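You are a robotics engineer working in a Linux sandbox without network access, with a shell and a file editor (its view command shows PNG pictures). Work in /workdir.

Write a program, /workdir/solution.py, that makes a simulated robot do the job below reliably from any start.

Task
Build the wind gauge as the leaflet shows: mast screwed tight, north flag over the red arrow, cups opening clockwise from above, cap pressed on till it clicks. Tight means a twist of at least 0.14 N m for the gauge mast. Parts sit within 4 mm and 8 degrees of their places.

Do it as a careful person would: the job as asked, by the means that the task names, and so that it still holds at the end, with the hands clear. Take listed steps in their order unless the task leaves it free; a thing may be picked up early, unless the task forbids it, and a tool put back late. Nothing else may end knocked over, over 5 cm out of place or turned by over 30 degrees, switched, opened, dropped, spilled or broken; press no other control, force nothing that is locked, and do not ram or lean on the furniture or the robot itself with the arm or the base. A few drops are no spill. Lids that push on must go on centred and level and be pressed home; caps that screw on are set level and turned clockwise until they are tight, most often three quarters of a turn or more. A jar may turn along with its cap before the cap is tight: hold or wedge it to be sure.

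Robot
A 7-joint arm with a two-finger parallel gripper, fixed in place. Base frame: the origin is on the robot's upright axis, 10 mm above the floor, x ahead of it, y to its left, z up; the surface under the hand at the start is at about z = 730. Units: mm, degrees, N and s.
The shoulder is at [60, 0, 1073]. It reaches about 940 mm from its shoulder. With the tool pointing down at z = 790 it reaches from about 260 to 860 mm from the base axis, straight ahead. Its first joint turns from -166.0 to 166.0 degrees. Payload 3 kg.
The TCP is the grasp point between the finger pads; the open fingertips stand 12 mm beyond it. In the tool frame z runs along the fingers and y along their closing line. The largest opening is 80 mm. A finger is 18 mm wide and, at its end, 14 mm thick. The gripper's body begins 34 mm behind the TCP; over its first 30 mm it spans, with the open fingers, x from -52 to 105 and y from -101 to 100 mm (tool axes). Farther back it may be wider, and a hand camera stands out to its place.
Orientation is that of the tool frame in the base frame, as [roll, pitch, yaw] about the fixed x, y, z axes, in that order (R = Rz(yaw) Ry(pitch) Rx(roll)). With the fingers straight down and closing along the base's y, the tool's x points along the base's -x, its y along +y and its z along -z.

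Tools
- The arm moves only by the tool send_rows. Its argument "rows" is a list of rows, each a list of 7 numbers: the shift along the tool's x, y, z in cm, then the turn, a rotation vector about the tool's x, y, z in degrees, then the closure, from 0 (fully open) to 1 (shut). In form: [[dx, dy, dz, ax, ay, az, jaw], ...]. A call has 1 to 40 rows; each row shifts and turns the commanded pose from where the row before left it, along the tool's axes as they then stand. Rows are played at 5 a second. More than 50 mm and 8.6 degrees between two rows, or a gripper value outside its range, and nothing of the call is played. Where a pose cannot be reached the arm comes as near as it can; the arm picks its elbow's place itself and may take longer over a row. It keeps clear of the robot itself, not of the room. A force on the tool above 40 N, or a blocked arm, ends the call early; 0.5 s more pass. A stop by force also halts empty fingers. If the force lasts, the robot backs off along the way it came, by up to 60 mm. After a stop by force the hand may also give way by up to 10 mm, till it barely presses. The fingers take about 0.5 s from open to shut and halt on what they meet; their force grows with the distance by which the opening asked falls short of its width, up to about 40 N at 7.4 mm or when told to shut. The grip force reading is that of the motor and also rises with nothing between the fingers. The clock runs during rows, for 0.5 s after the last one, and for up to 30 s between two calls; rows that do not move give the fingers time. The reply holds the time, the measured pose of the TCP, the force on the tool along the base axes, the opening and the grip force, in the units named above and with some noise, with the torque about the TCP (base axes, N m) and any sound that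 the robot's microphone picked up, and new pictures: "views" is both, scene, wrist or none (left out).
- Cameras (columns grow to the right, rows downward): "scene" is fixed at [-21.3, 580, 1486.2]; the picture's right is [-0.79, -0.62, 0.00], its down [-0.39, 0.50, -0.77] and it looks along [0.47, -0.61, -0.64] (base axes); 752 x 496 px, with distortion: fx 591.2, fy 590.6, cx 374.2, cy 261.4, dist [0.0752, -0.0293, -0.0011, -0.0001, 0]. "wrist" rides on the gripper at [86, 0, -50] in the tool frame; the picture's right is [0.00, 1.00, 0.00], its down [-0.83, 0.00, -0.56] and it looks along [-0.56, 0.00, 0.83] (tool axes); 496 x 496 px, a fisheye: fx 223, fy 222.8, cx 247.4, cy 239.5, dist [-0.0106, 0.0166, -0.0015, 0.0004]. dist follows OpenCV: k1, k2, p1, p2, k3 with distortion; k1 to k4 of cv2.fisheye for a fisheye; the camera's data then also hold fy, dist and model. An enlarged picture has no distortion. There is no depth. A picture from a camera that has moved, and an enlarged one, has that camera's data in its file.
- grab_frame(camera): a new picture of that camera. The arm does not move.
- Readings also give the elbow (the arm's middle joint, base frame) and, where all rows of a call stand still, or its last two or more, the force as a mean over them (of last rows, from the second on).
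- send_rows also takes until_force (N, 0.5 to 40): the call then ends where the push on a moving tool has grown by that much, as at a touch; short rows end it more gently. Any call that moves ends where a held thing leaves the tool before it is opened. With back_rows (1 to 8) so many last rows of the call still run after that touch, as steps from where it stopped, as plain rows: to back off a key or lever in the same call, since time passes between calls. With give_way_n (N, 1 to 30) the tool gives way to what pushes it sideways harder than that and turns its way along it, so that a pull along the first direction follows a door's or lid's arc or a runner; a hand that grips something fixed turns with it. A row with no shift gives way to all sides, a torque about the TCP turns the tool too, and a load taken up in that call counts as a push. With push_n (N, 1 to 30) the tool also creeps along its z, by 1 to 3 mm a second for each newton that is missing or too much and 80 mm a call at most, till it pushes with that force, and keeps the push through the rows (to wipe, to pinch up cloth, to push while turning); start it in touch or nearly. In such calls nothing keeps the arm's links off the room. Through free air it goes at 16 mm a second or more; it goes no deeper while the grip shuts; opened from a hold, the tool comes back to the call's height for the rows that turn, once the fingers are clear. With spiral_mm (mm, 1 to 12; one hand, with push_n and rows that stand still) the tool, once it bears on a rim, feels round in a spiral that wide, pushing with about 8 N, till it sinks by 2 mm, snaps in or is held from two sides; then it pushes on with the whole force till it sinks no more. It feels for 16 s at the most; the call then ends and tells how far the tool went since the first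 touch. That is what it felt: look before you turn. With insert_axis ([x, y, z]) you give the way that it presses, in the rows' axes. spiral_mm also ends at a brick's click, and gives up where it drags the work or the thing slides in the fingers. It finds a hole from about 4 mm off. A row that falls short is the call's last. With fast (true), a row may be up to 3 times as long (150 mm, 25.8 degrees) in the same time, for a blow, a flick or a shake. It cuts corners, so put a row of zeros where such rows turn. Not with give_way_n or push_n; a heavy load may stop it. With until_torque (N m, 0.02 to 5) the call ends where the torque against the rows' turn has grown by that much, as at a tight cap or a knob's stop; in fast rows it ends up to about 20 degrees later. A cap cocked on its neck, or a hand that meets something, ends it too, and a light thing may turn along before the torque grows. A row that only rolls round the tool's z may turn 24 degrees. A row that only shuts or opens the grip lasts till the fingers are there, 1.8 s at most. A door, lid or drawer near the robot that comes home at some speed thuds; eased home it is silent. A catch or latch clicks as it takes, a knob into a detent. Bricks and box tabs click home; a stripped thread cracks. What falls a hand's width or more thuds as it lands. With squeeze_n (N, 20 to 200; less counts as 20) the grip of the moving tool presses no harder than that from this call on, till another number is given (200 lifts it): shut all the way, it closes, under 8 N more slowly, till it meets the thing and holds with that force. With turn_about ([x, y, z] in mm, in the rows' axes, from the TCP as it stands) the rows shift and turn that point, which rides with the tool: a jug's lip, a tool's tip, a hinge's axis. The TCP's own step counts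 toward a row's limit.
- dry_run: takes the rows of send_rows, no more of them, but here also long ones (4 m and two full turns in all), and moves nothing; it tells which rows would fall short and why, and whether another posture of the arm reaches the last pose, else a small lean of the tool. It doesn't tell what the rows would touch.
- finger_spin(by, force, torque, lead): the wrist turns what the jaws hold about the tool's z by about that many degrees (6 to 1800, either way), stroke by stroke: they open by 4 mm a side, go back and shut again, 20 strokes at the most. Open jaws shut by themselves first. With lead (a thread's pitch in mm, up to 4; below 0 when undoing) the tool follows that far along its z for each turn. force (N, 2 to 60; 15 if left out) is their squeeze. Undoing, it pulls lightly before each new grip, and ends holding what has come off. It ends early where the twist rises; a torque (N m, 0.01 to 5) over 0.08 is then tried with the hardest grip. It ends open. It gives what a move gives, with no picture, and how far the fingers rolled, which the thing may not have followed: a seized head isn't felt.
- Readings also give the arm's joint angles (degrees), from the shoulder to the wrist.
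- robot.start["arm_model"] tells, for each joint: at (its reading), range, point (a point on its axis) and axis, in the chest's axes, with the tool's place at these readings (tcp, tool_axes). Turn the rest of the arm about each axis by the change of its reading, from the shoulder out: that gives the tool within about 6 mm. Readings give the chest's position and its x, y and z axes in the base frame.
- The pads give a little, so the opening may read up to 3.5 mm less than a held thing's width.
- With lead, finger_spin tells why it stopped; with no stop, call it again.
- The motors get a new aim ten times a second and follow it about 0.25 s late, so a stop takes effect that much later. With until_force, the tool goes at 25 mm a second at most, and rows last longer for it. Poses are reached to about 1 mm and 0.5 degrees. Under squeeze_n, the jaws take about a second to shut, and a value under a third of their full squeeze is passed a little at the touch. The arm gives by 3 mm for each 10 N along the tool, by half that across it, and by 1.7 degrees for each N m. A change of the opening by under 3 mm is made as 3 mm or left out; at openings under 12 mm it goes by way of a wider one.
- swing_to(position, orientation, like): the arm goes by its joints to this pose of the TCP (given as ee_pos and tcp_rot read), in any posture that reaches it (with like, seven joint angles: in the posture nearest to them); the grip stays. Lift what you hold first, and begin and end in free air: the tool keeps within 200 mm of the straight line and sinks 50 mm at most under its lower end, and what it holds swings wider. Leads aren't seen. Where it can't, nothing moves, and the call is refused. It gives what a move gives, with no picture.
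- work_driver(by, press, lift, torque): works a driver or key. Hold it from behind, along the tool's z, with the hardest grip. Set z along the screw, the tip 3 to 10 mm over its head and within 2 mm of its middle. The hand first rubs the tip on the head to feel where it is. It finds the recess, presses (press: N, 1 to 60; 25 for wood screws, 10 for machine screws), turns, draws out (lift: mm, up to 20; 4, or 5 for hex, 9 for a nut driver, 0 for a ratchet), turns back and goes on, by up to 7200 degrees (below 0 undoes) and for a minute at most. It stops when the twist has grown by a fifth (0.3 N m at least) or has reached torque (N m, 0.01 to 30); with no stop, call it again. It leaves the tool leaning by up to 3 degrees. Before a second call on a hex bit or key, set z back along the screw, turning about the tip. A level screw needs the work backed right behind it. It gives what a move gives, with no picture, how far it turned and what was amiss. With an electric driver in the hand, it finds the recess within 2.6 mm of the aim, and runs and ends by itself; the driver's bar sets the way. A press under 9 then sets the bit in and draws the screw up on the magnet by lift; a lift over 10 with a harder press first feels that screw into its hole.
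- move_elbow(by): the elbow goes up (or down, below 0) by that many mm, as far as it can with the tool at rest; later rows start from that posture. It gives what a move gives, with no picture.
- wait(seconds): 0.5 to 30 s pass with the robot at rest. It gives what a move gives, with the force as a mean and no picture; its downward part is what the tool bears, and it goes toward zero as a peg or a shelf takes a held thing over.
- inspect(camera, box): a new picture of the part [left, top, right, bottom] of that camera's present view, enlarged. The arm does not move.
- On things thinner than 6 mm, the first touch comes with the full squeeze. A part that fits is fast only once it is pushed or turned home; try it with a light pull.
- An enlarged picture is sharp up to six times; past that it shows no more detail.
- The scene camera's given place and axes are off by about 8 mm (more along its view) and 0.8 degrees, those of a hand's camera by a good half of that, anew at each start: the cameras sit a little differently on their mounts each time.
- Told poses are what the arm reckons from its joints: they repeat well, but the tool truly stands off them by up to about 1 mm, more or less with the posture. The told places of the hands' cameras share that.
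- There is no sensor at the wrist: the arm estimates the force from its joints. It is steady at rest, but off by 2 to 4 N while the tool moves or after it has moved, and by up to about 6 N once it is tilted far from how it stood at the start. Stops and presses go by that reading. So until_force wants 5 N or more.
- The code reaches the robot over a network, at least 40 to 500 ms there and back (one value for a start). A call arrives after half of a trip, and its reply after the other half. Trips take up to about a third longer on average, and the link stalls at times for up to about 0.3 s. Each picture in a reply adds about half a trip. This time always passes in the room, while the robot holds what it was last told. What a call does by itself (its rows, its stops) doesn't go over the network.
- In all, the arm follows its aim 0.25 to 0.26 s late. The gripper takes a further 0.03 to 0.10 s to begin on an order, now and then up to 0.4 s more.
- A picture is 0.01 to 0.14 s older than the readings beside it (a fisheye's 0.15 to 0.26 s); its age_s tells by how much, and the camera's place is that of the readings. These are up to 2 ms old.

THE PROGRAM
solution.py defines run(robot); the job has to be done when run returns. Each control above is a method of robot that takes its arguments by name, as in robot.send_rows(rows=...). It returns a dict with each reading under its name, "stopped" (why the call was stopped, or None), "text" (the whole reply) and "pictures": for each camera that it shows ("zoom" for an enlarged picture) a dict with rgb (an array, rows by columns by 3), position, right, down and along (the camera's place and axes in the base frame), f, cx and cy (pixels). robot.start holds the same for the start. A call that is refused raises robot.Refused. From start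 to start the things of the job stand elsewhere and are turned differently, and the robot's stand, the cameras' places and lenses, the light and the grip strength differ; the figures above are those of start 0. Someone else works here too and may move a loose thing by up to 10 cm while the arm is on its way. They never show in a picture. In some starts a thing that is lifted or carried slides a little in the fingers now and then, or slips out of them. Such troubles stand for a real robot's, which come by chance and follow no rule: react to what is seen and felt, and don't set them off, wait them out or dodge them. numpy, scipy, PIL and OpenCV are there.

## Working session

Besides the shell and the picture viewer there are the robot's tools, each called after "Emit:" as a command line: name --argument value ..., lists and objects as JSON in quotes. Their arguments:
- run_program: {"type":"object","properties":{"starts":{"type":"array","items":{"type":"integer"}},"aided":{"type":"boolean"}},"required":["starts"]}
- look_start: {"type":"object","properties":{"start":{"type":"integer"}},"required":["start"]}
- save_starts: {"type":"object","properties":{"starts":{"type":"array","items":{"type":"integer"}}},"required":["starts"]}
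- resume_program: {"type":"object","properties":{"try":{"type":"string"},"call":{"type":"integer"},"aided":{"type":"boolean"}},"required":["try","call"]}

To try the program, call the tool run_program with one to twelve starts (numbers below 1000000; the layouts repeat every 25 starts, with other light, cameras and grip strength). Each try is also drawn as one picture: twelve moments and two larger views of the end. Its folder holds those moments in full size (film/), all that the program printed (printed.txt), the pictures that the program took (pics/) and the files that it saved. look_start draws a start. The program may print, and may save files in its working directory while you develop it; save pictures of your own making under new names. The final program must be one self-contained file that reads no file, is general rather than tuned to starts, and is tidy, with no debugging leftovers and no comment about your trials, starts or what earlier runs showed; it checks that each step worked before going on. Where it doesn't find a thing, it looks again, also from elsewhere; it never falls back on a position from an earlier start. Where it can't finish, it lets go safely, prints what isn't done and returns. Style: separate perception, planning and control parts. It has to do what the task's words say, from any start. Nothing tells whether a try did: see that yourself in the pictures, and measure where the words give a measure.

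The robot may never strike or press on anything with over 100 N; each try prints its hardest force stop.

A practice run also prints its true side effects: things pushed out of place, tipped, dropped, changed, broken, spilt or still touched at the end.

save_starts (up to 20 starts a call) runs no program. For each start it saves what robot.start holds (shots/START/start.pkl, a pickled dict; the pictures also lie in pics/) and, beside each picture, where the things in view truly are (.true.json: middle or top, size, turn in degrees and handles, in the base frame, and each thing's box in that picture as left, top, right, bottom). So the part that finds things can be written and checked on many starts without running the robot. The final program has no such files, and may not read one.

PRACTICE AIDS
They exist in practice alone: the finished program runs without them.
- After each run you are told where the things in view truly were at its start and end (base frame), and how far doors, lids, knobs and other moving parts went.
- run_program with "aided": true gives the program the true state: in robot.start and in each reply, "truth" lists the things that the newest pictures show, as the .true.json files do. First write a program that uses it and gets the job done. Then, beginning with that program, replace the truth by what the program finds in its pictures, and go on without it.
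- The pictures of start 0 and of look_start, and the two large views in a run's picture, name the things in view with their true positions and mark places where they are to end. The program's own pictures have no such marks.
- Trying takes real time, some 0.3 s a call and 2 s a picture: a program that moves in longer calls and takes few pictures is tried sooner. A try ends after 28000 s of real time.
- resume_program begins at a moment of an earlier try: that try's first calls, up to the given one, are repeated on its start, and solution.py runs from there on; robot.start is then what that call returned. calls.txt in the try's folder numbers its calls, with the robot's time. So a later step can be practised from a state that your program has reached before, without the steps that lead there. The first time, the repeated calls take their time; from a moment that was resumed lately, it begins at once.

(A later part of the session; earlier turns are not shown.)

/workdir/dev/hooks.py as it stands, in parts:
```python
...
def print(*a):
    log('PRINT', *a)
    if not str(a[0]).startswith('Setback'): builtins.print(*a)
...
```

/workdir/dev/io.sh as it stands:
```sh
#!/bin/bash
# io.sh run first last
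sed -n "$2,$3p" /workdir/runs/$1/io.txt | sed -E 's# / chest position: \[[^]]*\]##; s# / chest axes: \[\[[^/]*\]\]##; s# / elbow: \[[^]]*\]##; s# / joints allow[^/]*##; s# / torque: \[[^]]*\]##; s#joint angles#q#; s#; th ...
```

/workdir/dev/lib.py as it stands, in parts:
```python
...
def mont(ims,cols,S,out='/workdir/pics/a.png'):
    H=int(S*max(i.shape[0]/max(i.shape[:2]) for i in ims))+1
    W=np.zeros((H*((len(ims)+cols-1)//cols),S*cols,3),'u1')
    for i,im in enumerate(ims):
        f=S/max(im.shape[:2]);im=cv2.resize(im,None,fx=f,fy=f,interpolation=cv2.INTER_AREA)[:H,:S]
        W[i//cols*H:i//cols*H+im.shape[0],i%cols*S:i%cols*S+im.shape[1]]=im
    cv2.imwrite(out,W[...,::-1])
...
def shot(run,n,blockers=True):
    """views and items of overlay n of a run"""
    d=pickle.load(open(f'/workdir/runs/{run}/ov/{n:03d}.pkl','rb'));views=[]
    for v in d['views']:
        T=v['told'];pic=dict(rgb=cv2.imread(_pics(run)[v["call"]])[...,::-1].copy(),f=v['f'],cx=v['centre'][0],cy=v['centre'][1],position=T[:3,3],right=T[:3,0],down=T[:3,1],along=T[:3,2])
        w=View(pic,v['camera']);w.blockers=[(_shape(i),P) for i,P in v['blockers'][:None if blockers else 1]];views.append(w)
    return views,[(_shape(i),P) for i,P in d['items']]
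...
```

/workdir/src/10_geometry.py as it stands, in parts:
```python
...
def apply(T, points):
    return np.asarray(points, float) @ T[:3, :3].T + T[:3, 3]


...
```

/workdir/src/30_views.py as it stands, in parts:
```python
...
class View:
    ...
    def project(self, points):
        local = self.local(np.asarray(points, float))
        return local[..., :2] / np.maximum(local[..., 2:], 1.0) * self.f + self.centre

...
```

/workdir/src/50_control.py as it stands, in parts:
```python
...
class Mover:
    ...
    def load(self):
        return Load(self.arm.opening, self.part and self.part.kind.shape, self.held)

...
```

Emit:
run_program --starts '[4,5,6,9,10,12,15,16,18,19,21,22]'

```text
start 4: the program ran to its end; ended at 3108 s after 1604 calls; force stops 0; side effects: none; picture: runs/019_start4/film.png
truly, at the start (base frame, mm): compass cross middle [642.0, 480.0, 750.0], turned -146.0 degrees; north flag middle [621.0, -353.0, 749.0], turned -169.0 degrees; east flag middle [720.0, 23.0, 749.0], turned -7.0 degrees; south flag middle [431.0, -253.0, 749.0], turned 163.0 degrees; west flag middle [509.0, -220.0, 749.0], turned 107.0 degrees; brass bearing middle [457.0, 81.0, 748.0], turned 4.0 degrees; vane boom middle [477.0, 348.0, 752.0], turned -90.0 degrees; spacer sleeve middle [530.0, 20.0, 772.0], turned 179.0 degrees; three-armed rotor middle [659.0, 213.0, 752.0], turned -90.0 degrees; vane tail middle [478.0, -195.0, 775.0], turned -90.0 degrees; vane pointer middle [479.0, -307.0, 772.0], turned -90.0 degrees; wind cup middle [628.0, -155.0, 754.0], turned -94.0 degrees; wind cup middle [707.0, -214.0, 754.0], turned -145.0 degrees; wind cup middle [504.0, -385.0, 754.0], turned 149.0 degrees; gauge mast middle [473.0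, -62.0, 826.0], turned -90.0 degrees; mast cap middle [434.0, 35.0, 753.0], turned 141.0 degrees
truly, at the end (base frame, mm): compass cross middle [626.0, 39.0, 800.0], turned -94.0 degrees; north flag middle [621.0, -35.0, 821.0], turned 86.0 degrees; east flag middle [552.0, 45.0, 821.0], turned -7.0 degrees; south flag middle [632.0, 114.0, 821.0], turned 86.0 degrees; west flag middle [701.0, 34.0, 821.0], turned -4.0 degrees; brass bearing middle [626.0, 40.0, 860.0], turned -72.0 degrees; vane boom middle [626.0, 40.0, 874.0], turned -94.0 degrees; spacer sleeve middle [626.0, 39.0, 912.0], turned 168.0 degrees; three-armed rotor middle [618.0, 24.0, 950.0], turned 153.0 degrees; vane tail middle [620.0, -48.0, 897.0], turned -94.0 degrees; vane pointer middle [632.0, 120.0, 894.0], turned 86.0 degrees; wind cup middle [597.0, -25.0, 983.0], turned -117.0 degrees; wind cup middle [695.0, 46.0, 983.0], turned 3.0 degrees; wind cup middle [587.0, 97.0, 983.0], turned 123.0 degrees; gauge mast middle [626.0, 39.0, 890.0], turned -50.0 degrees; mast cap middle [626.0, 39.0, 972.0], turned 108.0 degrees
The wind gauge is built.

start 5: the program ran to its end; ended at 4015 s after 630 calls; force stops 0; side effects: none; picture: runs/019_start5/film.png
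truly, at the start (base frame, mm): compass cross middle [179.0, 659.0, 749.0], turned 158.0 degrees; north flag middle [778.0, 72.0, 748.0], turned 87.0 degrees; east flag middle [414.0, 286.0, 748.0], turned 119.0 degrees; south flag middle [671.0, 120.0, 748.0], turned -23.0 degrees; west flag middle [767.0, 241.0, 748.0], turned -7.0 degrees; brass bearing middle [242.0, 392.0, 747.0], turned -45.0 degrees; vane boom middle [73.0, 526.0, 751.0], turned -58.0 degrees; spacer sleeve middle [362.0, 340.0, 771.0], turned 154.0 degrees; three-armed rotor middle [385.0, 533.0, 751.0], turned -42.0 degrees; vane tail middle [569.0, 126.0, 774.0], turned -42.0 degrees; vane pointer middle [653.0, 51.0, 771.0], turned -42.0 degrees; wind cup middle [671.0, 366.0, 762.0], turned 58.0 degrees; wind cup middle [707.0, -16.0, 753.0], turned 160.0 degrees; wind cup middle [842.0, 195.0, 756.0], turned 12.0 degrees; gauge mast middle [466.0, 210.0, 825.0], turned -42.0 degrees; mast cap middle [341.0, 302.0, 752.0], turned 22.0 degrees
truly, at the end (base frame, mm): compass cross middle [503.0, 381.0, 799.0], turned -156.0 degrees; north flag middle [778.0, 71.0, 748.0], turned 87.0 degrees; east flag middle [196.0, 478.0, 748.0], turned 0.0 degrees; south flag middle [671.0, 120.0, 748.0], turned -23.0 degrees; west flag middle [767.0, 241.0, 748.0], turned -7.0 degrees; brass bearing middle [242.0, 392.0, 747.0], turned -45.0 degrees; vane boom middle [73.0, 526.0, 751.0], turned -58.0 degrees; spacer sleeve middle [362.0, 340.0, 771.0], turned 154.0 degrees; three-armed rotor middle [385.0, 532.0, 751.0], turned -42.0 degrees; vane tail middle [569.0, 125.0, 774.0], turned -42.0 degrees; vane pointer middle [653.0, 51.0, 771.0], turned -42.0 degrees; wind cup middle [657.0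, 351.0, 753.0], turned 61.0 degrees; wind cup middle [707.0, -16.0, 753.0], turned 160.0 degrees; wind cup middle [841.0, 193.0, 753.0], turned 13.0 degrees; gauge mast middle [503.0, 381.0, 889.0], turned -84.0 degrees; mast cap middle [340.0, 301.0, 752.0], turned 22.0 degrees
Not done: gauge mast, north flag, west flag, east flag, south flag, brass bearing, vane boom, vane pointer, vane tail, spacer sleeve, three-armed rotor, wind cup, wind cup, wind cup, mast cap.

start 6: the program ran to its end; ended at 1545 s after 695 calls; force stops 0; side effects: none; picture: runs/019_start6/film.png
truly, at the start (base frame, mm): compass cross middle [209.0, 737.0, 762.0], turned -170.0 degrees; north flag middle [769.0, 94.0, 759.0], turned 47.0 degrees; east flag middle [633.0, 436.0, 760.0], turned -9.0 degrees; south flag middle [563.0, 126.0, 760.0], turned -92.0 degrees; west flag middle [625.0, 64.0, 760.0], turned -3.0 degrees; brass bearing middle [357.0, 361.0, 760.0], turned -45.0 degrees; vane boom middle [185.0, 560.0, 764.0], turned -45.0 degrees; spacer sleeve middle [524.0, 639.0, 775.0], turned 101.0 degrees; three-armed rotor middle [399.0, 588.0, 764.0], turned -143.0 degrees; vane tail middle [572.0, 178.0, 786.0], turned -45.0 degrees; vane pointer middle [651.0, 99.0, 783.0], turned -45.0 degrees; wind cup middle [658.0, 336.0, 766.0], turned 149.0 degrees; wind cup middle [740.0, 214.0, 766.0], turned -153.0 degrees; wind cup middle [717.0, 62.0, 766.0], turned -8.0 degrees; gauge mast middle [473.0, 268.0, 837.0], turned -45.0 degrees; mast cap middle [308.0, 406.0, 765.0], turned 58.0 degrees
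truly, at the end (base frame, mm): compass cross middle [501.0, 440.0, 812.0], turned -49.0 degrees; north flag middle [769.0, 94.0, 759.0], turned 46.0 degrees; east flag middle [260.0, 451.0, 760.0], turned 0.0 degrees; south flag middle [274.0, 550.0, 760.0], turned 90.0 degrees; west flag middle [624.0, 64.0, 760.0], turned -3.0 degrees; brass bearing middle [357.0, 361.0, 760.0], turned -45.0 degrees; vane boom middle [185.0, 560.0, 764.0], turned -45.0 degrees; spacer sleeve middle [524.0, 639.0, 775.0], turned 101.0 degrees; three-armed rotor middle [219.0, 675.0, 764.0], turned 150.0 degrees; vane tail middle [571.0, 178.0, 786.0], turned -45.0 degrees; vane pointer middle [651.0, 99.0, 783.0], turned -45.0 degrees; wind cup middle [658.0, 336.0, 766.0], turned 149.0 degrees; wind cup middle [740.0, 214.0, 766.0], turned -153.0 degrees; wind cup middle [717.0, 62.0, 766.0], turned -8.0 degrees; gauge mast middle [501.0, 440.0, 901.0], turned 35.0 degrees; mast cap middle [308.0, 406.0, 765.0], turned 58.0 degrees
Not done: gauge mast, north flag, west flag, east flag, south flag, brass bearing, vane boom, vane pointer, vane tail, spacer sleeve, three-armed rotor, wind cup, wind cup, wind cup, mast cap.

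start 9: the program ran to its end; ended at 3992 s after 628 calls; force stops 0; side effects: none; picture: runs/019_start9/film.png
truly, at the start (base frame, mm): compass cross middle [596.0, 379.0, 762.0], turned -147.0 degrees; north flag middle [720.0, -279.0, 761.0], turned 3.0 degrees; east flag middle [626.0, -156.0, 761.0], turned 133.0 degrees; south flag middle [766.0, -313.0, 761.0], turned -167.0 degrees; west flag middle [588.0, -482.0, 760.0], turned 30.0 degrees; brass bearing middle [440.0, -5.0, 760.0], turned 6.0 degrees; vane boom middle [413.0, 301.0, 764.0], turned 59.0 degrees; spacer sleeve middle [536.0, 91.0, 784.0], turned 164.0 degrees; three-armed rotor middle [657.0, 153.0, 764.0], turned -179.0 degrees; vane tail middle [521.0, -294.0, 787.0], turned -84.0 degrees; vane pointer middle [533.0, -405.0, 784.0], turned -84.0 degrees; wind cup middle [645.0, -250.0, 766.0], turned 63.0 degrees; wind cup middle [638.0, -509.0, 762.0], turned 81.0 degrees; wind cup middle [477.0, -432.0, 766.0], turned -104.0 degrees; gauge mast middle [502.0, -162.0, 837.0], turned -84.0 degrees; mast cap middle [465.0, -77.0, 765.0], turned -80.0 degrees
truly, at the end (base frame, mm): compass cross middle [640.0, -51.0, 812.0], turned -105.0 degrees; north flag middle [720.0, -279.0, 761.0], turned 3.0 degrees; east flag middle [497.0, 260.0, 761.0], turned 31.0 degrees; south flag middle [447.0, 176.0, 761.0], turned 0.0 degrees; west flag middle [589.0, -484.0, 760.0], turned 24.0 degrees; brass bearing middle [440.0, -5.0, 760.0], turned 6.0 degrees; vane boom middle [413.0, 301.0, 764.0], turned 59.0 degrees; spacer sleeve middle [536.0, 91.0, 784.0], turned 164.0 degrees; three-armed rotor middle [657.0, 153.0, 764.0], turned -179.0 degrees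; vane tail middle [521.0, -294.0, 787.0], turned -84.0 degrees; vane pointer middle [532.0, -405.0, 784.0], turned -84.0 degrees; wind cup middle [645.0, -250.0, 766.0], turned 63.0 degrees; wind cup middle [646.0, -522.0, 757.0], turned 88.0 degrees; wind cup middle [477.0, -432.0, 766.0], turned -104.0 degrees; gauge mast middle [640.0, -51.0, 901.0], turned -80.0 degrees; mast cap middle [465.0, -77.0, 765.0], turned -80.0 degrees
Not done: gauge mast, north flag, west flag, east flag, south flag, brass bearing, vane boom, vane pointer, vane tail, spacer sleeve, three-armed rotor, wind cup, wind cup, wind cup, mast cap.

start 10: the program ran to its end; ended at 4140 s after 2067 calls; force stops 0; side effects: none; picture: runs/019_start10/film.png
truly, at the start (base frame, mm): compass cross middle [184.0, 679.0, 763.0], turned 167.0 degrees; north flag middle [694.0, -1.0, 761.0], turned -139.0 degrees; east flag middle [469.0, 169.0, 761.0], turned 156.0 degrees; south flag middle [643.0, 35.0, 761.0], turned 144.0 degrees; west flag middle [567.0, 60.0, 761.0], turned -162.0 degrees; brass bearing middle [342.0, 178.0, 761.0], turned -12.0 degrees; vane boom middle [83.0, 496.0, 765.0], turned -99.0 degrees; spacer sleeve middle [312.0, 317.0, 785.0], turned -142.0 degrees; three-armed rotor middle [369.0, 501.0, 765.0], turned -48.0 degrees; vane tail middle [503.0, 75.0, 787.0], turned -48.0 degrees; vane pointer middle [578.0, -9.0, 784.0], turned -48.0 degrees; wind cup middle [592.0, 225.0, 767.0], turned -117.0 degrees; wind cup middle [591.0, -105.0, 766.0], turned 20.0 degrees; wind cup middle [563.0, 121.0, 767.0], turned 169.0 degrees; gauge mast middle [411.0, 171.0, 838.0], turned -48.0 degrees; mast cap middle [301.0, 238.0, 766.0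], turned -76.0 degrees
truly, at the end (base frame, mm): compass cross middle [457.0, 346.0, 813.0], turned 41.0 degrees; north flag middle [506.0, 289.0, 833.0], turned -50.0 degrees; east flag middle [400.0, 296.0, 833.0], turned 41.0 degrees; south flag middle [408.0, 402.0, 833.0], turned -49.0 degrees; west flag middle [514.0, 395.0, 833.0], turned 41.0 degrees; brass bearing middle [457.0, 345.0, 873.0], turned 30.0 degrees; vane boom middle [457.0, 345.0, 887.0], turned 132.0 degrees; spacer sleeve middle [457.0, 345.0, 925.0], turned -144.0 degrees; three-armed rotor middle [469.0, 357.0, 963.0], turned -47.0 degrees; vane tail middle [516.0, 280.0, 909.0], turned -47.0 degrees; vane pointer middle [403.0, 404.0, 906.0], turned 133.0 degrees; wind cup middle [507.0, 393.0, 995.0], turned 42.0 degrees; gauge mast middle [457.0, 345.0, 902.0], turned -51.0 degrees; mast cap middle [457.0, 345.0, 984.0], turned -130.0 degrees; checked dish towel middle [392.0, 858.0, 767.0], its own corners [[486.0, 752.0, 748.0], [381.0, 798.0, 748.0], [368.0, 960.0, 748.0], [453.0, 906.0, 749.0]], 20% lying open
Not done: spacer sleeve, wind cup.

start 12: the program ran to its end; ended at 5173 s after 1913 calls; force stops 0; side effects: none; picture: runs/019_start12/film.png
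truly, at the start (base frame, mm): compass cross middle [245.0, 758.0, 754.0], turned 94.0 degrees; north flag middle [766.0, 191.0, 753.0], turned 49.0 degrees; east flag middle [581.0, 385.0, 753.0], turned 116.0 degrees; south flag middle [713.0, 341.0, 753.0], turned -110.0 degrees; west flag middle [604.0, 174.0, 753.0], turned -90.0 degrees; brass bearing middle [360.0, 437.0, 752.0], turned 17.0 degrees; vane boom middle [110.0, 630.0, 756.0], turned 144.0 degrees; spacer sleeve middle [437.0, 398.0, 776.0], turned 127.0 degrees; three-armed rotor middle [412.0, 641.0, 756.0], turned -41.0 degrees; vane tail middle [603.0, 237.0, 779.0], turned -41.0 degrees; vane pointer middle [688.0, 164.0, 776.0], turned -41.0 degrees; wind cup middle [547.0, 221.0, 758.0], turned -46.0 degrees; wind cup middle [675.0, 245.0, 758.0], turned 154.0 degrees; wind cup middle [754.0, 107.0, 758.0], turned -62.0 degrees; gauge mast middle [499.0, 320.0, 829.0], turned -41.0 degrees; mast cap middle [401.0, 362.0, 757.0], turned -145.0 degrees
truly, at the end (base frame, mm): compass cross middle [535.0, 489.0, 804.0], turned 176.0 degrees; north flag middle [531.0, 414.0, 825.0], turned -94.0 degrees; east flag middle [461.0, 493.0, 825.0], turned -4.0 degrees; south flag middle [540.0, 564.0, 825.0], turned 86.0 degrees; west flag middle [611.0, 484.0, 825.0], turned 176.0 degrees; vane boom middle [535.0, 489.0, 878.0], turned 91.0 degrees; spacer sleeve middle [535.0, 489.0, 916.0], turned -173.0 degrees; three-armed rotor middle [526.0, 475.0, 954.0], turned 147.0 degrees; vane tail middle [537.0, 401.0, 901.0], turned -89.0 degrees; vane pointer middle [534.0, 569.0, 898.0], turned 90.0 degrees; wind cup middle [499.0, 429.0, 986.0], turned -123.0 degrees; wind cup middle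 [501.0, 550.0, 986.0], turned 117.0 degrees; wind cup middle [605.0, 488.0, 986.0], turned -3.0 degrees; gauge mast middle [535.0, 489.0, 893.0], turned -23.0 degrees; mast cap middle [535.0, 489.0, 976.0], turned 117.0 degrees; wind gauge base middle [535.0, 489.0, 784.0], turned -91.0 degrees
The wind gauge is built.

start 15: the program ran to its end; ended at 3590 s after 1786 calls; force stops 0; side effects: none; picture: runs/019_start15/film.png
truly, at the start (base frame, mm): compass cross middle [150.0, 824.0, 759.0], turned 11.0 degrees; north flag middle [746.0, 346.0, 758.0], turned 125.0 degrees; east flag middle [351.0, 454.0, 758.0], turned 49.0 degrees; south flag middle [689.0, 212.0, 758.0], turned 140.0 degrees; west flag middle [686.0, 265.0, 758.0], turned 96.0 degrees; brass bearing middle [241.0, 557.0, 757.0], turned 15.0 degrees; vane boom middle [114.0, 586.0, 761.0], turned 126.0 degrees; spacer sleeve middle [452.0, 402.0, 781.0], turned -58.0 degrees; three-armed rotor middle [361.0, 660.0, 761.0], turned -39.0 degrees; vane tail middle [565.0, 263.0, 784.0], turned -39.0 degrees; vane pointer middle [653.0, 193.0, 781.0], turned -39.0 degrees; wind cup middle [466.0, 276.0, 763.0], turned -127.0 degrees; wind cup middle [645.0, 108.0, 762.0], turned 0.0 degrees; wind cup middle [720.0, 129.0, 763.0], turned -42.0 degrees; gauge mast middle [458.0, 342.0, 835.0], turned -39.0 degrees; mast cap middle [255.0, 500.0, 762.0], turned 83.0 degrees
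truly, at the end (base frame, mm): compass cross middle [472.0, 521.0, 809.0], turned 141.0 degrees; north flag middle [531.0, 475.0, 830.0], turned 141.0 degrees; east flag middle [426.0, 463.0, 830.0], turned 51.0 degrees; south flag middle [414.0, 568.0, 830.0], turned 141.0 degrees; west flag middle [519.0, 580.0, 830.0], turned 51.0 degrees; brass bearing middle [472.0, 521.0, 869.0], turned 28.0 degrees; vane boom middle [472.0, 521.0, 883.0], turned 142.0 degrees; spacer sleeve middle [472.0, 521.0, 921.0], turned -73.0 degrees; three-armed rotor middle [455.0, 522.0, 959.0], turned 86.0 degrees; vane tail middle [541.0, 467.0, 906.0], turned -38.0 degrees; vane pointer middle [410.0, 571.0, 903.0], turned 142.0 degrees; wind cup middle [509.0, 581.0, 992.0], turned 56.0 degrees; wind cup middle [403.0, 523.0, 992.0], turned 176.0 degrees; wind cup middle [506.0, 459.0, 992.0], turned -63.0 degrees; gauge mast middle [472.0, 521.0, 899.0], turned -134.0 degrees; mast cap middle [472.0, 521.0, 981.0], turned 78.0 degrees
Not done: brass bearing.

start 16: the program ran to its end; ended at 3642 s after 1795 calls; force stops 0; side effects: none; picture: runs/019_start16/film.png
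truly, at the start (base frame, mm): compass cross middle [203.0, 691.0, 763.0], turned 3.0 degrees; north flag middle [793.0, 186.0, 761.0], turned 119.0 degrees; east flag middle [510.0, 301.0, 761.0], turned -167.0 degrees; south flag middle [770.0, 269.0, 761.0], turned 50.0 degrees; west flag middle [643.0, 48.0, 761.0], turned 162.0 degrees; brass bearing middle [183.0, 434.0, 761.0], turned -167.0 degrees; vane boom middle [56.0, 594.0, 765.0], turned 143.0 degrees; spacer sleeve middle [434.0, 317.0, 785.0], turned 122.0 degrees; three-armed rotor middle [345.0, 594.0, 765.0], turned -42.0 degrees; vane tail middle [527.0, 186.0, 788.0], turned -42.0 degrees; vane pointer middle [611.0, 111.0, 785.0], turned -42.0 degrees; wind cup middle [656.0, 358.0, 767.0], turned 128.0 degrees; wind cup middle [548.0, 97.0, 767.0], turned 127.0 degrees; wind cup middle [705.0, 78.0, 767.0], turned -178.0 degrees; gauge mast middle [425.0, 271.0, 838.0], turned -42.0 degrees; mast cap middle [279.0, 532.0, 766.0], turned -117.0 degrees
truly, at the end (base frame, mm): compass cross middle [450.0, 451.0, 813.0], turned 136.0 degrees; west flag middle [502.0, 505.0, 834.0], turned 46.0 degrees; three-armed rotor middle [461.0, 464.0, 963.0], turned -43.0 degrees; vane tail middle [515.0, 392.0, 910.0], turned -42.0 degrees; wind cup middle [381.0, 466.0, 995.0], turned 168.0 degrees; wind cup middle [495.0, 504.0, 995.0], turned 47.0 degrees; wind cup middle [473.0, 385.0, 995.0], turned -73.0 degrees; mast cap middle [450.0, 451.0, 984.0], turned -92.0 degrees; checked dish towel middle [327.0, 951.0, 768.0], its own corners [[433.0, 857.0, 748.0], [323.0, 891.0, 748.0], [291.0, 1049.0, 748.0], [382.0, 1006.0, 749.0]], 20% lying open
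Not done: vane tail.

start 18: the program ran to its end; ended at 1987 s after 1296 calls; force stops 0; side effects: none; picture: runs/019_start18/film.png
truly, at the start (base frame, mm): compass cross middle [139.0, 685.0, 756.0], turned -170.0 degrees; north flag middle [713.0, 205.0, 754.0], turned 124.0 degrees; east flag middle [301.0, 459.0, 754.0], turned 58.0 degrees; south flag middle [646.0, 200.0, 754.0], turned -92.0 degrees; west flag middle [673.0, 93.0, 754.0], turned -148.0 degrees; brass bearing middle [354.0, 286.0, 754.0], turned 74.0 degrees; vane boom middle [94.0, 491.0, 758.0], turned -55.0 degrees; spacer sleeve middle [344.0, 352.0, 778.0], turned -135.0 degrees; three-armed rotor middle [333.0, 553.0, 758.0], turned -41.0 degrees; vane tail middle [522.0, 148.0, 781.0], turned -41.0 degrees; vane pointer middle [607.0, 75.0, 777.0], turned -41.0 degrees; wind cup middle [646.0, 342.0, 760.0], turned 48.0 degrees; wind cup middle [604.0, 122.0, 760.0], turned 56.0 degrees; wind cup middle [686.0, 27.0, 760.0], turned -102.0 degrees; gauge mast middle [418.0, 231.0, 831.0], turned -41.0 degrees; mast cap middle [206.0, 408.0, 759.0], turned -119.0 degrees
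truly, at the end (base frame, mm): compass cross middle [442.0, 411.0, 806.0], turned 47.0 degrees; north flag middle [497.0, 361.0, 826.0], turned -43.0 degrees; east flag middle [391.0, 357.0, 826.0], turned 47.0 degrees; south flag middle [387.0, 462.0, 826.0], turned 137.0 degrees; west flag middle [493.0, 467.0, 826.0], turned 47.0 degrees; brass bearing middle [441.0, 411.0, 866.0], turned 149.0 degrees; vane boom middle [442.0, 411.0, 880.0], turned -42.0 degrees; spacer sleeve middle [442.0, 412.0, 918.0], turned 54.0 degrees; three-armed rotor middle [425.0, 415.0, 956.0], turned 79.0 degrees; vane tail middle [507.0, 353.0, 903.0], turned -42.0 degrees; vane pointer middle [382.0, 464.0, 899.0], turned 138.0 degrees; wind cup middle [466.0, 346.0, 988.0], turned -71.0 degrees; wind cup middle [487.0, 465.0, 988.0], turned 49.0 degrees; wind cup middle [373.0, 424.0, 988.0], turned 169.0 degrees; gauge mast middle [442.0, 411.0, 895.0], turned -43.0 degrees; mast cap middle [442.0, 411.0, 977.0], turned -37.0 degrees
The wind gauge is built.

start 19: the program ran to its end; ended at 2564 s after 1488 calls; force stops 0; side effects: none; picture: runs/019_start19/film.png
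truly, at the start (base frame, mm): compass cross middle [150.0, 717.0, 758.0], turned 4.0 degrees; north flag middle [540.0, 222.0, 756.0], turned 159.0 degrees; east flag middle [581.0, 453.0, 756.0], turned 22.0 degrees; south flag middle [800.0, 256.0, 768.0], turned -169.0 degrees; west flag middle [610.0, 109.0, 756.0], turned -115.0 degrees; brass bearing middle [132.0, 456.0, 756.0], turned -127.0 degrees; vane boom middle [31.0, 575.0, 760.0], turned -68.0 degrees; spacer sleeve middle [286.0, 434.0, 780.0], turned 10.0 degrees; three-armed rotor middle [293.0, 623.0, 760.0], turned -41.0 degrees; vane tail middle [483.0, 219.0, 782.0], turned -41.0 degrees; vane pointer middle [568.0, 146.0, 779.0], turned -41.0 degrees; wind cup middle [554.0, 361.0, 762.0], turned -151.0 degrees; wind cup middle [719.0, 177.0, 762.0], turned -35.0 degrees; wind cup middle [651.0, 357.0, 762.0], turned -78.0 degrees; gauge mast middle [379.0, 302.0, 833.0], turned -41.0 degrees; mast cap middle [347.0, 330.0, 761.0], turned 47.0 degrees
truly, at the end (base frame, mm): compass cross middle [402.0, 481.0, 808.0], turned -41.0 degrees; north flag middle [459.0, 432.0, 828.0], turned -42.0 degrees; east flag middle [354.0, 424.0, 828.0], turned 50.0 degrees; south flag middle [346.0, 530.0, 828.0], turned 139.0 degrees; west flag middle [452.0, 538.0, 828.0], turned 49.0 degrees; vane boom middle [402.0, 481.0, 882.0], turned -41.0 degrees; spacer sleeve middle [402.0, 481.0, 920.0], turned 151.0 degrees; three-armed rotor middle [408.0, 465.0, 958.0], turned -158.0 degrees; vane tail middle [469.0, 423.0, 904.0], turned -41.0 degrees; vane pointer middle [342.0, 533.0, 901.0], turned 139.0 degrees; wind cup middle [332.0, 487.0, 990.0], turned 172.0 degrees; wind cup middle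 [431.0, 417.0, 990.0], turned -68.0 degrees; wind cup middle [443.0, 537.0, 990.0], turned 52.0 degrees; gauge mast middle [402.0, 481.0, 897.0], turned -147.0 degrees; mast cap middle [402.0, 481.0, 979.0], turned -5.0 degrees; wind gauge base middle [402.0, 481.0, 788.0], turned -41.0 degrees
The wind gauge is built.

start 21: the program ran to its end; ended at 2899 s after 1294 calls; force stops 0; side effects: none; picture: runs/019_start21/film.png
truly, at the start (base frame, mm): compass cross middle [252.0, 700.0, 752.0], turned 109.0 degrees; north flag middle [699.0, 246.0, 751.0], turned 53.0 degrees; east flag middle [538.0, 467.0, 755.0], turned 130.0 degrees; south flag middle [479.0, 54.0, 751.0], turned 30.0 degrees; west flag middle [539.0, 3.0, 751.0], turned -44.0 degrees; brass bearing middle [342.0, 294.0, 750.0], turned -166.0 degrees; vane boom middle [154.0, 548.0, 754.0], turned -52.0 degrees; spacer sleeve middle [294.0, 427.0, 774.0], turned -140.0 degrees; three-armed rotor middle [380.0, 556.0, 754.0], turned -52.0 degrees; vane tail middle [491.0, 123.0, 777.0], turned -52.0 degrees; vane pointer middle [561.0, 35.0, 774.0], turned -52.0 degrees; wind cup middle [637.0, 315.0, 759.0], turned 40.0 degrees; wind cup middle [587.0, 78.0, 756.0], turned -71.0 degrees; wind cup middle [706.0, -11.0, 747.0], turned -43.0 degrees; gauge mast middle [404.0, 224.0, 827.0], turned -52.0 degrees; mast cap middle [239.0, 486.0, 755.0], turned 93.0 degrees
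truly, at the end (base frame, mm): compass cross middle [455.0, 392.0, 802.0], turned -65.0 degrees; north flag middle [241.0, 404.0, 751.0], turned -51.0 degrees; east flag middle [208.0, 607.0, 751.0], turned 91.0 degrees; south flag middle [387.0, 360.0, 823.0], turned -155.0 degrees; brass bearing middle [342.0, 295.0, 750.0], turned -166.0 degrees; vane boom middle [154.0, 548.0, 754.0], turned -52.0 degrees; spacer sleeve middle [294.0, 428.0, 774.0], turned -140.0 degrees; three-armed rotor middle [380.0, 556.0, 754.0], turned -52.0 degrees; vane tail middle [491.0, 123.0, 777.0], turned -52.0 degrees; wind cup middle [632.0, 319.0, 756.0], turned 53.0 degrees; wind cup middle [587.0, 78.0, 756.0], turned -71.0 degrees; wind cup middle [706.0, -11.0, 747.0], turned -43.0 degrees; gauge mast middle [455.0, 392.0, 891.0], turned 136.0 degrees; mast cap middle [239.0, 486.0, 755.0], turned 93.0 degrees; wind gauge board middle [425.0, 368.0, 752.0], turned -52.0 degrees; wind gauge base middle [455.0, 392.0, 782.0], turned -63.0 degrees
Not done: north flag, west flag, east flag, south flag, brass bearing, vane boom, vane pointer, vane tail, spacer sleeve, three-armed rotor, wind cup, wind cup, wind cup, mast cap.

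start 22: the program ran to its end; ended at 2966 s after 1591 calls; force stops 0; side effects: none; picture: runs/019_start22/film.png
truly, at the start (base frame, mm): compass cross middle [299.0, 680.0, 764.0], turned -77.0 degrees; north flag middle [797.0, -82.0, 774.0], turned -19.0 degrees; east flag middle [702.0, 228.0, 762.0], turned -137.0 degrees; south flag middle [768.0, 185.0, 762.0], turned 120.0 degrees; west flag middle [701.0, -69.0, 762.0], turned 16.0 degrees; brass bearing middle [398.0, 251.0, 762.0], turned 158.0 degrees; vane boom middle [204.0, 446.0, 766.0], turned -71.0 degrees; spacer sleeve middle [528.0, 210.0, 786.0], turned 112.0 degrees; three-armed rotor middle [486.0, 489.0, 766.0], turned -47.0 degrees; vane tail middle [633.0, 67.0, 789.0], turned -47.0 degrees; vane pointer middle [710.0, -14.0, 785.0], turned -47.0 degrees; wind cup middle [654.0, 171.0, 768.0], turned -136.0 degrees; wind cup middle [791.0, 217.0, 770.0], turned 74.0 degrees; wind cup middle [784.0, 88.0, 768.0], turned -61.0 degrees; gauge mast middle [539.0, 161.0, 839.0], turned -47.0 degrees; mast cap middle [622.0, 142.0, 767.0], turned -136.0 degrees
truly, at the end (base frame, mm): compass cross middle [580.0, 337.0, 814.0], turned 42.0 degrees; north flag middle [630.0, 281.0, 834.0], turned -48.0 degrees; east flag middle [524.0, 286.0, 834.0], turned 42.0 degrees; south flag middle [529.0, 392.0, 834.0], turned 132.0 degrees; west flag middle [635.0, 387.0, 834.0], turned 42.0 degrees; vane boom middle [579.0, 337.0, 888.0], turned 133.0 degrees; spacer sleeve middle [580.0, 336.0, 926.0], turned -145.0 degrees; three-armed rotor middle [592.0, 348.0, 964.0], turned -45.0 degrees; vane tail middle [639.0, 272.0, 911.0], turned -47.0 degrees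; vane pointer middle [525.0, 396.0, 907.0], turned 132.0 degrees; wind cup middle [512.0, 353.0, 996.0], turned 164.0 degrees; wind cup middle [627.0, 387.0, 996.0], turned 44.0 degrees; wind cup middle [599.0, 269.0, 996.0], turned -75.0 degrees; gauge mast middle [579.0, 337.0, 903.0], turned -18.0 degrees; mast cap middle [579.0, 337.0, 985.0], turned 90.0 degrees; wind gauge base middle [579.0, 337.0, 794.0], turned -47.0 degrees
The wind gauge is built.
```

```bash
cd /workdir; for s in 4 5 6 9 10 12 15 16 18 19 21 22; do echo "== $s F$(grep -o "gripper_force: [0-9.]*" runs/019_start$s/io.txt | sort -k2 -n | tail -1 | cut -d' ' -f2) real $(tail -1 runs/019_start$s/log.txt | cut -d' ' -f2)"; grep " spin " runs/019_start$s/log.txt | head -14 | sed -E 's/.*spin ([0-9.]+) : ([0-9]+).0 \/ strokes: ([0-9]+)( \/ stopped: the twist at the wrist rose to the torque asked for)?( \/ stopped: )?(.*) \[.* (.*)\]/\1:\2,\3\4\6(\7)/; s/ \/ stopped: the twist.*for/*/' | tr '\n' ' '; echo; done
```

```text
== 4 F23.0 real 4591
0.17:540,4(-1.4) 0.17:540,4(-3.7) 0.17:540,4(-5.9) 0.16:240,3(-6.4) 0.16:240,3(-5) 0.15:120,4(-5.8) 0.15:120,3(-5.1) 0.14:120,3(-5.5) 0.14:120,4(-5.3) 0.14:120,4(-5.3) 0.17:540,8(0) 0.17:282,6*(0.1) 0.17:90,2(0.8) 0.16:90,2(-1.1) 
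== 5 F23.8 real 8196
0.17:540,4(-2.4) 0.17:540,4(-4.1) 0.17:540,4(-5.6) 0.16:240,3(-4.2) 0.16:240,3(-3.6) 0.15:120,2(-3.2) 0.15:120,2(-4) 0.14:120,2(-4.2) 0.14:120,2(-5.1) 0.14:120,2(-5.5) 0.17:540,4(0.5) 0.17:540,4(1.6) 0.17:372,7it turns too hard, or the strokes slip, at about 0.15 N m(0.1) 0.16:240,3(0.4) 
== 6 F26.9 real 2396
0.17:540,4(-1.3) 0.17:540,4(-2.1) 0.17:540,4(-3.8) 0.16:240,4(-4.1) 0.16:240,6(-5.6) 0.15:120,3(-7) 0.15:91,3*(-8.4) 0.14:70,3*(-6.7) 
== 9 F24.6 real 8223
0.17:540,4(-2.3) 0.17:540,4(-4.5) 0.17:540,4(-5.7) 0.16:240,4(-6.6) 0.16:240,4(-7.1) 0.15:120,3(-7.3) 0.15:120,4(-8.6) 0.14:120,2(-8.5) 0.14:120,2(-8.8) 0.14:120,4(-9.1) 0.17:540,4(-1.2) 0.17:540,4(-1.3) 0.17:540,4(-1.9) 0.16:240,4(-1.9) 
== 10 F34.0 real 5853
0.17:540,4(-1) 0.17:540,4(-3.9) 0.17:364,5*(-5) 0.16:17,2*(-5.3) 
== 12 F23.9 real 9083
0.17:540,5(-2) 0.17:540,5(-4.3) 0.17:540,5(-5.7) 0.16:240,3(-5.7) 0.16:240,2(-6.1) 0.15:120,2(-6.7) 0.15:120,2(-7.3) 0.14:120,2(-9.1) 0.14:120,2(-8.4) 0.14:120,2(-9.7) 0.17:540,7(0.6) 0.17:540,4(1.2) 0.17:540,4(1.2) 0.16:240,3(1.2) 
== 15 F27.8 real 4723
0.17:540,5(-1.6) 0.17:540,5(-3.7) 0.17:527,6*(-3.7) 0.16:90,2(-4) 0.16:90,2(-4.3) 0.15:90,3(-4.2) 0.15:90,4(-5) 0.14:90,4(-5.5) 0.14:90,3(-6) 0.14:54,4*(-6.3) 
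== 16 F34.7 real 4984
0.17:540,5(-2.2) 0.17:540,5(-3.8) 0.17:540,8(-4.4) 0.16:2,2*(-4.4) 0.16:1,2*(-4.9) 
== 18 F35.3 real 3011
0.17:540,4(-1.2) 0.17:540,4(-4) 0.17:355,4*(-5.4) 0.16:17,2*(-5.6) 
== 19 F40.9 real 3715
0.17:540,4(-1.8) 0.17:540,5(-4) 0.17:350,5*(-5.6) 0.16:1,2*(-5.5) 
== 21 F26.9 real 5593
0.17:540,4(-2.5) 0.17:540,4(-4.4) 0.17:540,4(-4.9) 0.16:240,3(-4.2) 0.16:240,5(-5.3) 0.15:120,2(-5.7) 0.15:120,2(-6.5) 0.14:120,2(-6.7) 0.14:120,2(-7.3) 0.14:120,2(-7.5) 0.17:540,4(1.4) 0.17:540,6(1) 0.17:540,5(1) 0.16:240,4(1.7) 
== 22 F30.8 real 3891
0.17:540,4(-2.7) 0.17:540,5(-4.8) 0.17:540,6(-7.2) 0.16:228,5*(-7.6) 0.16:90,2(-7.5) 0.15:90,3(-7.3) 0.15:2,2*(-7.9) 
```

```bash
cd /workdir
grep -n -m3 finger_spin runs/019_start19/calls.txt | cut -c1-200; n=$(grep -m1 finger_spin runs/019_start19/io.txt | cut -d' ' -f1); dev/io.sh 019_start19 $((n-1)) $((n+7)) | cut -c1-420; grep -m1 finger_spin runs/019_start5/io.txt | cut -d' ' -f1;  grep -n "measure gauge mast" runs/019_start19/log.txt | head -2; grep -n "examine gauge mast" runs/019_start19/log.txt | head -2; python3 -c "
import json
for t in json.load(open('shots/19/pics/000_scene.true.json'))['things']:
    if 'mast' in t['name']: print(t)"
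```

```text
293:293 585.9 s finger_spin
295:295 627.9 s finger_spin
297:297 666.6 s finger_spin
292 send_rows {'rows': (5, '[0.2 -0.9 5.4 0 0 0]'), 'until_force': 6} -> t: 555.1 / ee_pos: [401.3, 479.6, 966.8] / tcp_rot: [-179.6, -0.3, 48.9] / force: [-0.3, 0.8, 0.5] / opening: 19.5 / gripper_force: 0.0 / q: [52.0, 13.6, 2.6, 117.1, -0.3, 49.0, -174.1]
293 finger_spin {'by': 540, 'force': 60, 'lead': 1.25, 'torque': 0.175} -> t: 585.9 / ee_pos: [401.0, 480.0, 964.8] / tcp_rot: [179.8, 1.0, -131.6] / force: [0.6, 0.6, 0.4] / mean force: [0.62, 0.72, 0.26] / opening: 14.5 / gripper_force: 0.1 / q: [50.3, 13.5, 4.4, 117.8, -1.3, 47.7, 7.1] / fingers rolled: 540.0 / strokes: 4
294 send_rows {'rows': (1, '[0.1 -0.9 -0 0 0 0]'), 'until_force': 9} -> t: 586.9 / ee_pos: [401.6, 479.3, 964.9] / tcp_rot: [179.8, 1.0, -131.6] / force: [0.1, 0.6, 0.3] / opening: 14.5 / gripper_force: 0.1 / q: [50.3, 13.5, 4.4, 117.8, -1.3, 47.7, 7.0]
295 finger_spin {'by': 540, 'force': 60, 'lead': 1.25, 'torque': 0.175} -> t: 627.9 / ee_pos: [400.9, 481.1, 962.6] / tcp_rot: [179.0, 2.0, -131.7] / force: [-0.1, 1.0, 0.3] / mean force: [-0.51, 0.95, 0.27] / opening: 14.5 / gripper_force: 0.1 / q: [39.1, 13.9, 16.0, 118.5, -4.2, 46.1, 9.0] / fingers rolled: 540.0 / strokes: 5
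296 send_rows {'rows': (1, '[0.8 -1.7 -0.1 0 0 0]'), 'until_force': 9} -> t: 628.9 / ee_pos: [402.2, 479.4, 962.7] / tcp_rot: [179.0, 2.0, -131.7] / force: [-0.4, 1.1, 0.5] / opening: 14.5 / gripper_force: 0.0 / q: [38.9, 13.8, 15.9, 118.7, -4.1, 46.0, 8.8]
297 finger_spin {'by': 540, 'force': 60, 'lead': 1.25, 'torque': 0.175} -> t: 666.6 / ee_pos: [401.3, 480.1, 961.0] / tcp_rot: [-179.8, 2.6, -77.8] / force: [-0.3, 0.7, -0.1] / mean force: [-0.41, 0.82, -0.14] / opening: 14.7 / gripper_force: 0.1 / q: [28.7, 15.0, 26.5, 118.5, -6.7, 46.4, -43.4] / fingers rolled: 350.0 / strokes: 5 / stopped: the twist at the wrist rose to the torque asked for
298 send_rows {'rows': (1, '[0.8 -0.1 -0 0 0 0]'), 'until_force': 9} -> t: 667.6 / ee_pos: [401.8, 479.4, 961.1] / tcp_rot: [-179.8, 2.6, -77.8] / force: [-0.3, 1.1, 0.0] / opening: 14.7 / gripper_force: 0.0 / q: [28.6, 15.0, 26.4, 118.5, -6.6, 46.3, -43.5]
299 finger_spin {'by': 90, 'force': 60, 'lead': 1.25, 'torque': 0.16} -> t: 679.5 / ee_pos: [401.3, 479.7, 961.1] / tcp_rot: [179.8, 2.6, -79.7] / force: [-1.1, 0.7, -0.7] / mean force: [-1.05, 0.63, -0.7] / opening: 14.7 / gripper_force: 0.1 / q: [28.7, 15.0, 26.4, 118.4, -6.4, 46.5, -41.8] / fingers rolled: 1.0 / strokes: 2 / stopped: the twist at the wrist rose to the torque asked for
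300 send_rows {'rows': (8, '[-1.6 0.1 -35 0 0 0]'), 'until_force': 9} -> t: 681.9 / ee_pos: [401.3, 479.1, 996.4] / tcp_rot: [179.8, 2.6, -79.7] / force: [-0.6, 0.3, -1.9] / opening: 14.7 / gripper_force: 0.0 / q: [28.0, 11.8, 27.1, 116.8, -4.4, 51.0, -43.1]
194
126:287 943 #37 measure gauge mast 0.76 [-0.1 -0.2 0.4 -0.2 -0.4 0]
132:314 1279 #39 measure gauge mast 0.74 [0.2 -0.1 0.4 -0.1 -0.3 0]
114:245 872 #30 examine gauge mast 0.80
{'name': 'gauge mast', 'centre': [379.0, 302.0, 833.0], 'size': [20.0, 20.0, 164.0], 'yaw': -41.0, 'tilt': 0, 'foot_top_z': [751.0, 915.0], 'box': [406, 301, 419, 320]}
{'name': 'mast cap', 'centre': [347.0, 330.0, 761.0], 'size': [18.0, 18.0, 20.0], 'yaw': 47.0, 'tilt': 0, 'foot_top_z': [751.0, 771.0], 'box': [383, 314, 393, 325]}
```

```bash
cd /workdir && cat > /tmp/a.py <<'E'
exec(open('/workdir/dev/lib.py').read())
ims=[]
for run,n in (('019_start19',37),('019_start19',39),('019_start19',30)):
    V,it=shot(run,n)
    for v in V:
        p=v.project(apply(it[0][1],(0,0,30))).astype(int)
        im=np.pad(v.rgb,((75,75),(75,75),(0,0)))[p[1]:p[1]+150,p[0]:p[0]+150]
        ims.append(cv2.resize(im,None,fx=2,fy=2,interpolation=cv2.INTER_CUBIC))
mont(ims,6,260)
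E
python3 /tmp/a.py
```

```text
(no output)
```

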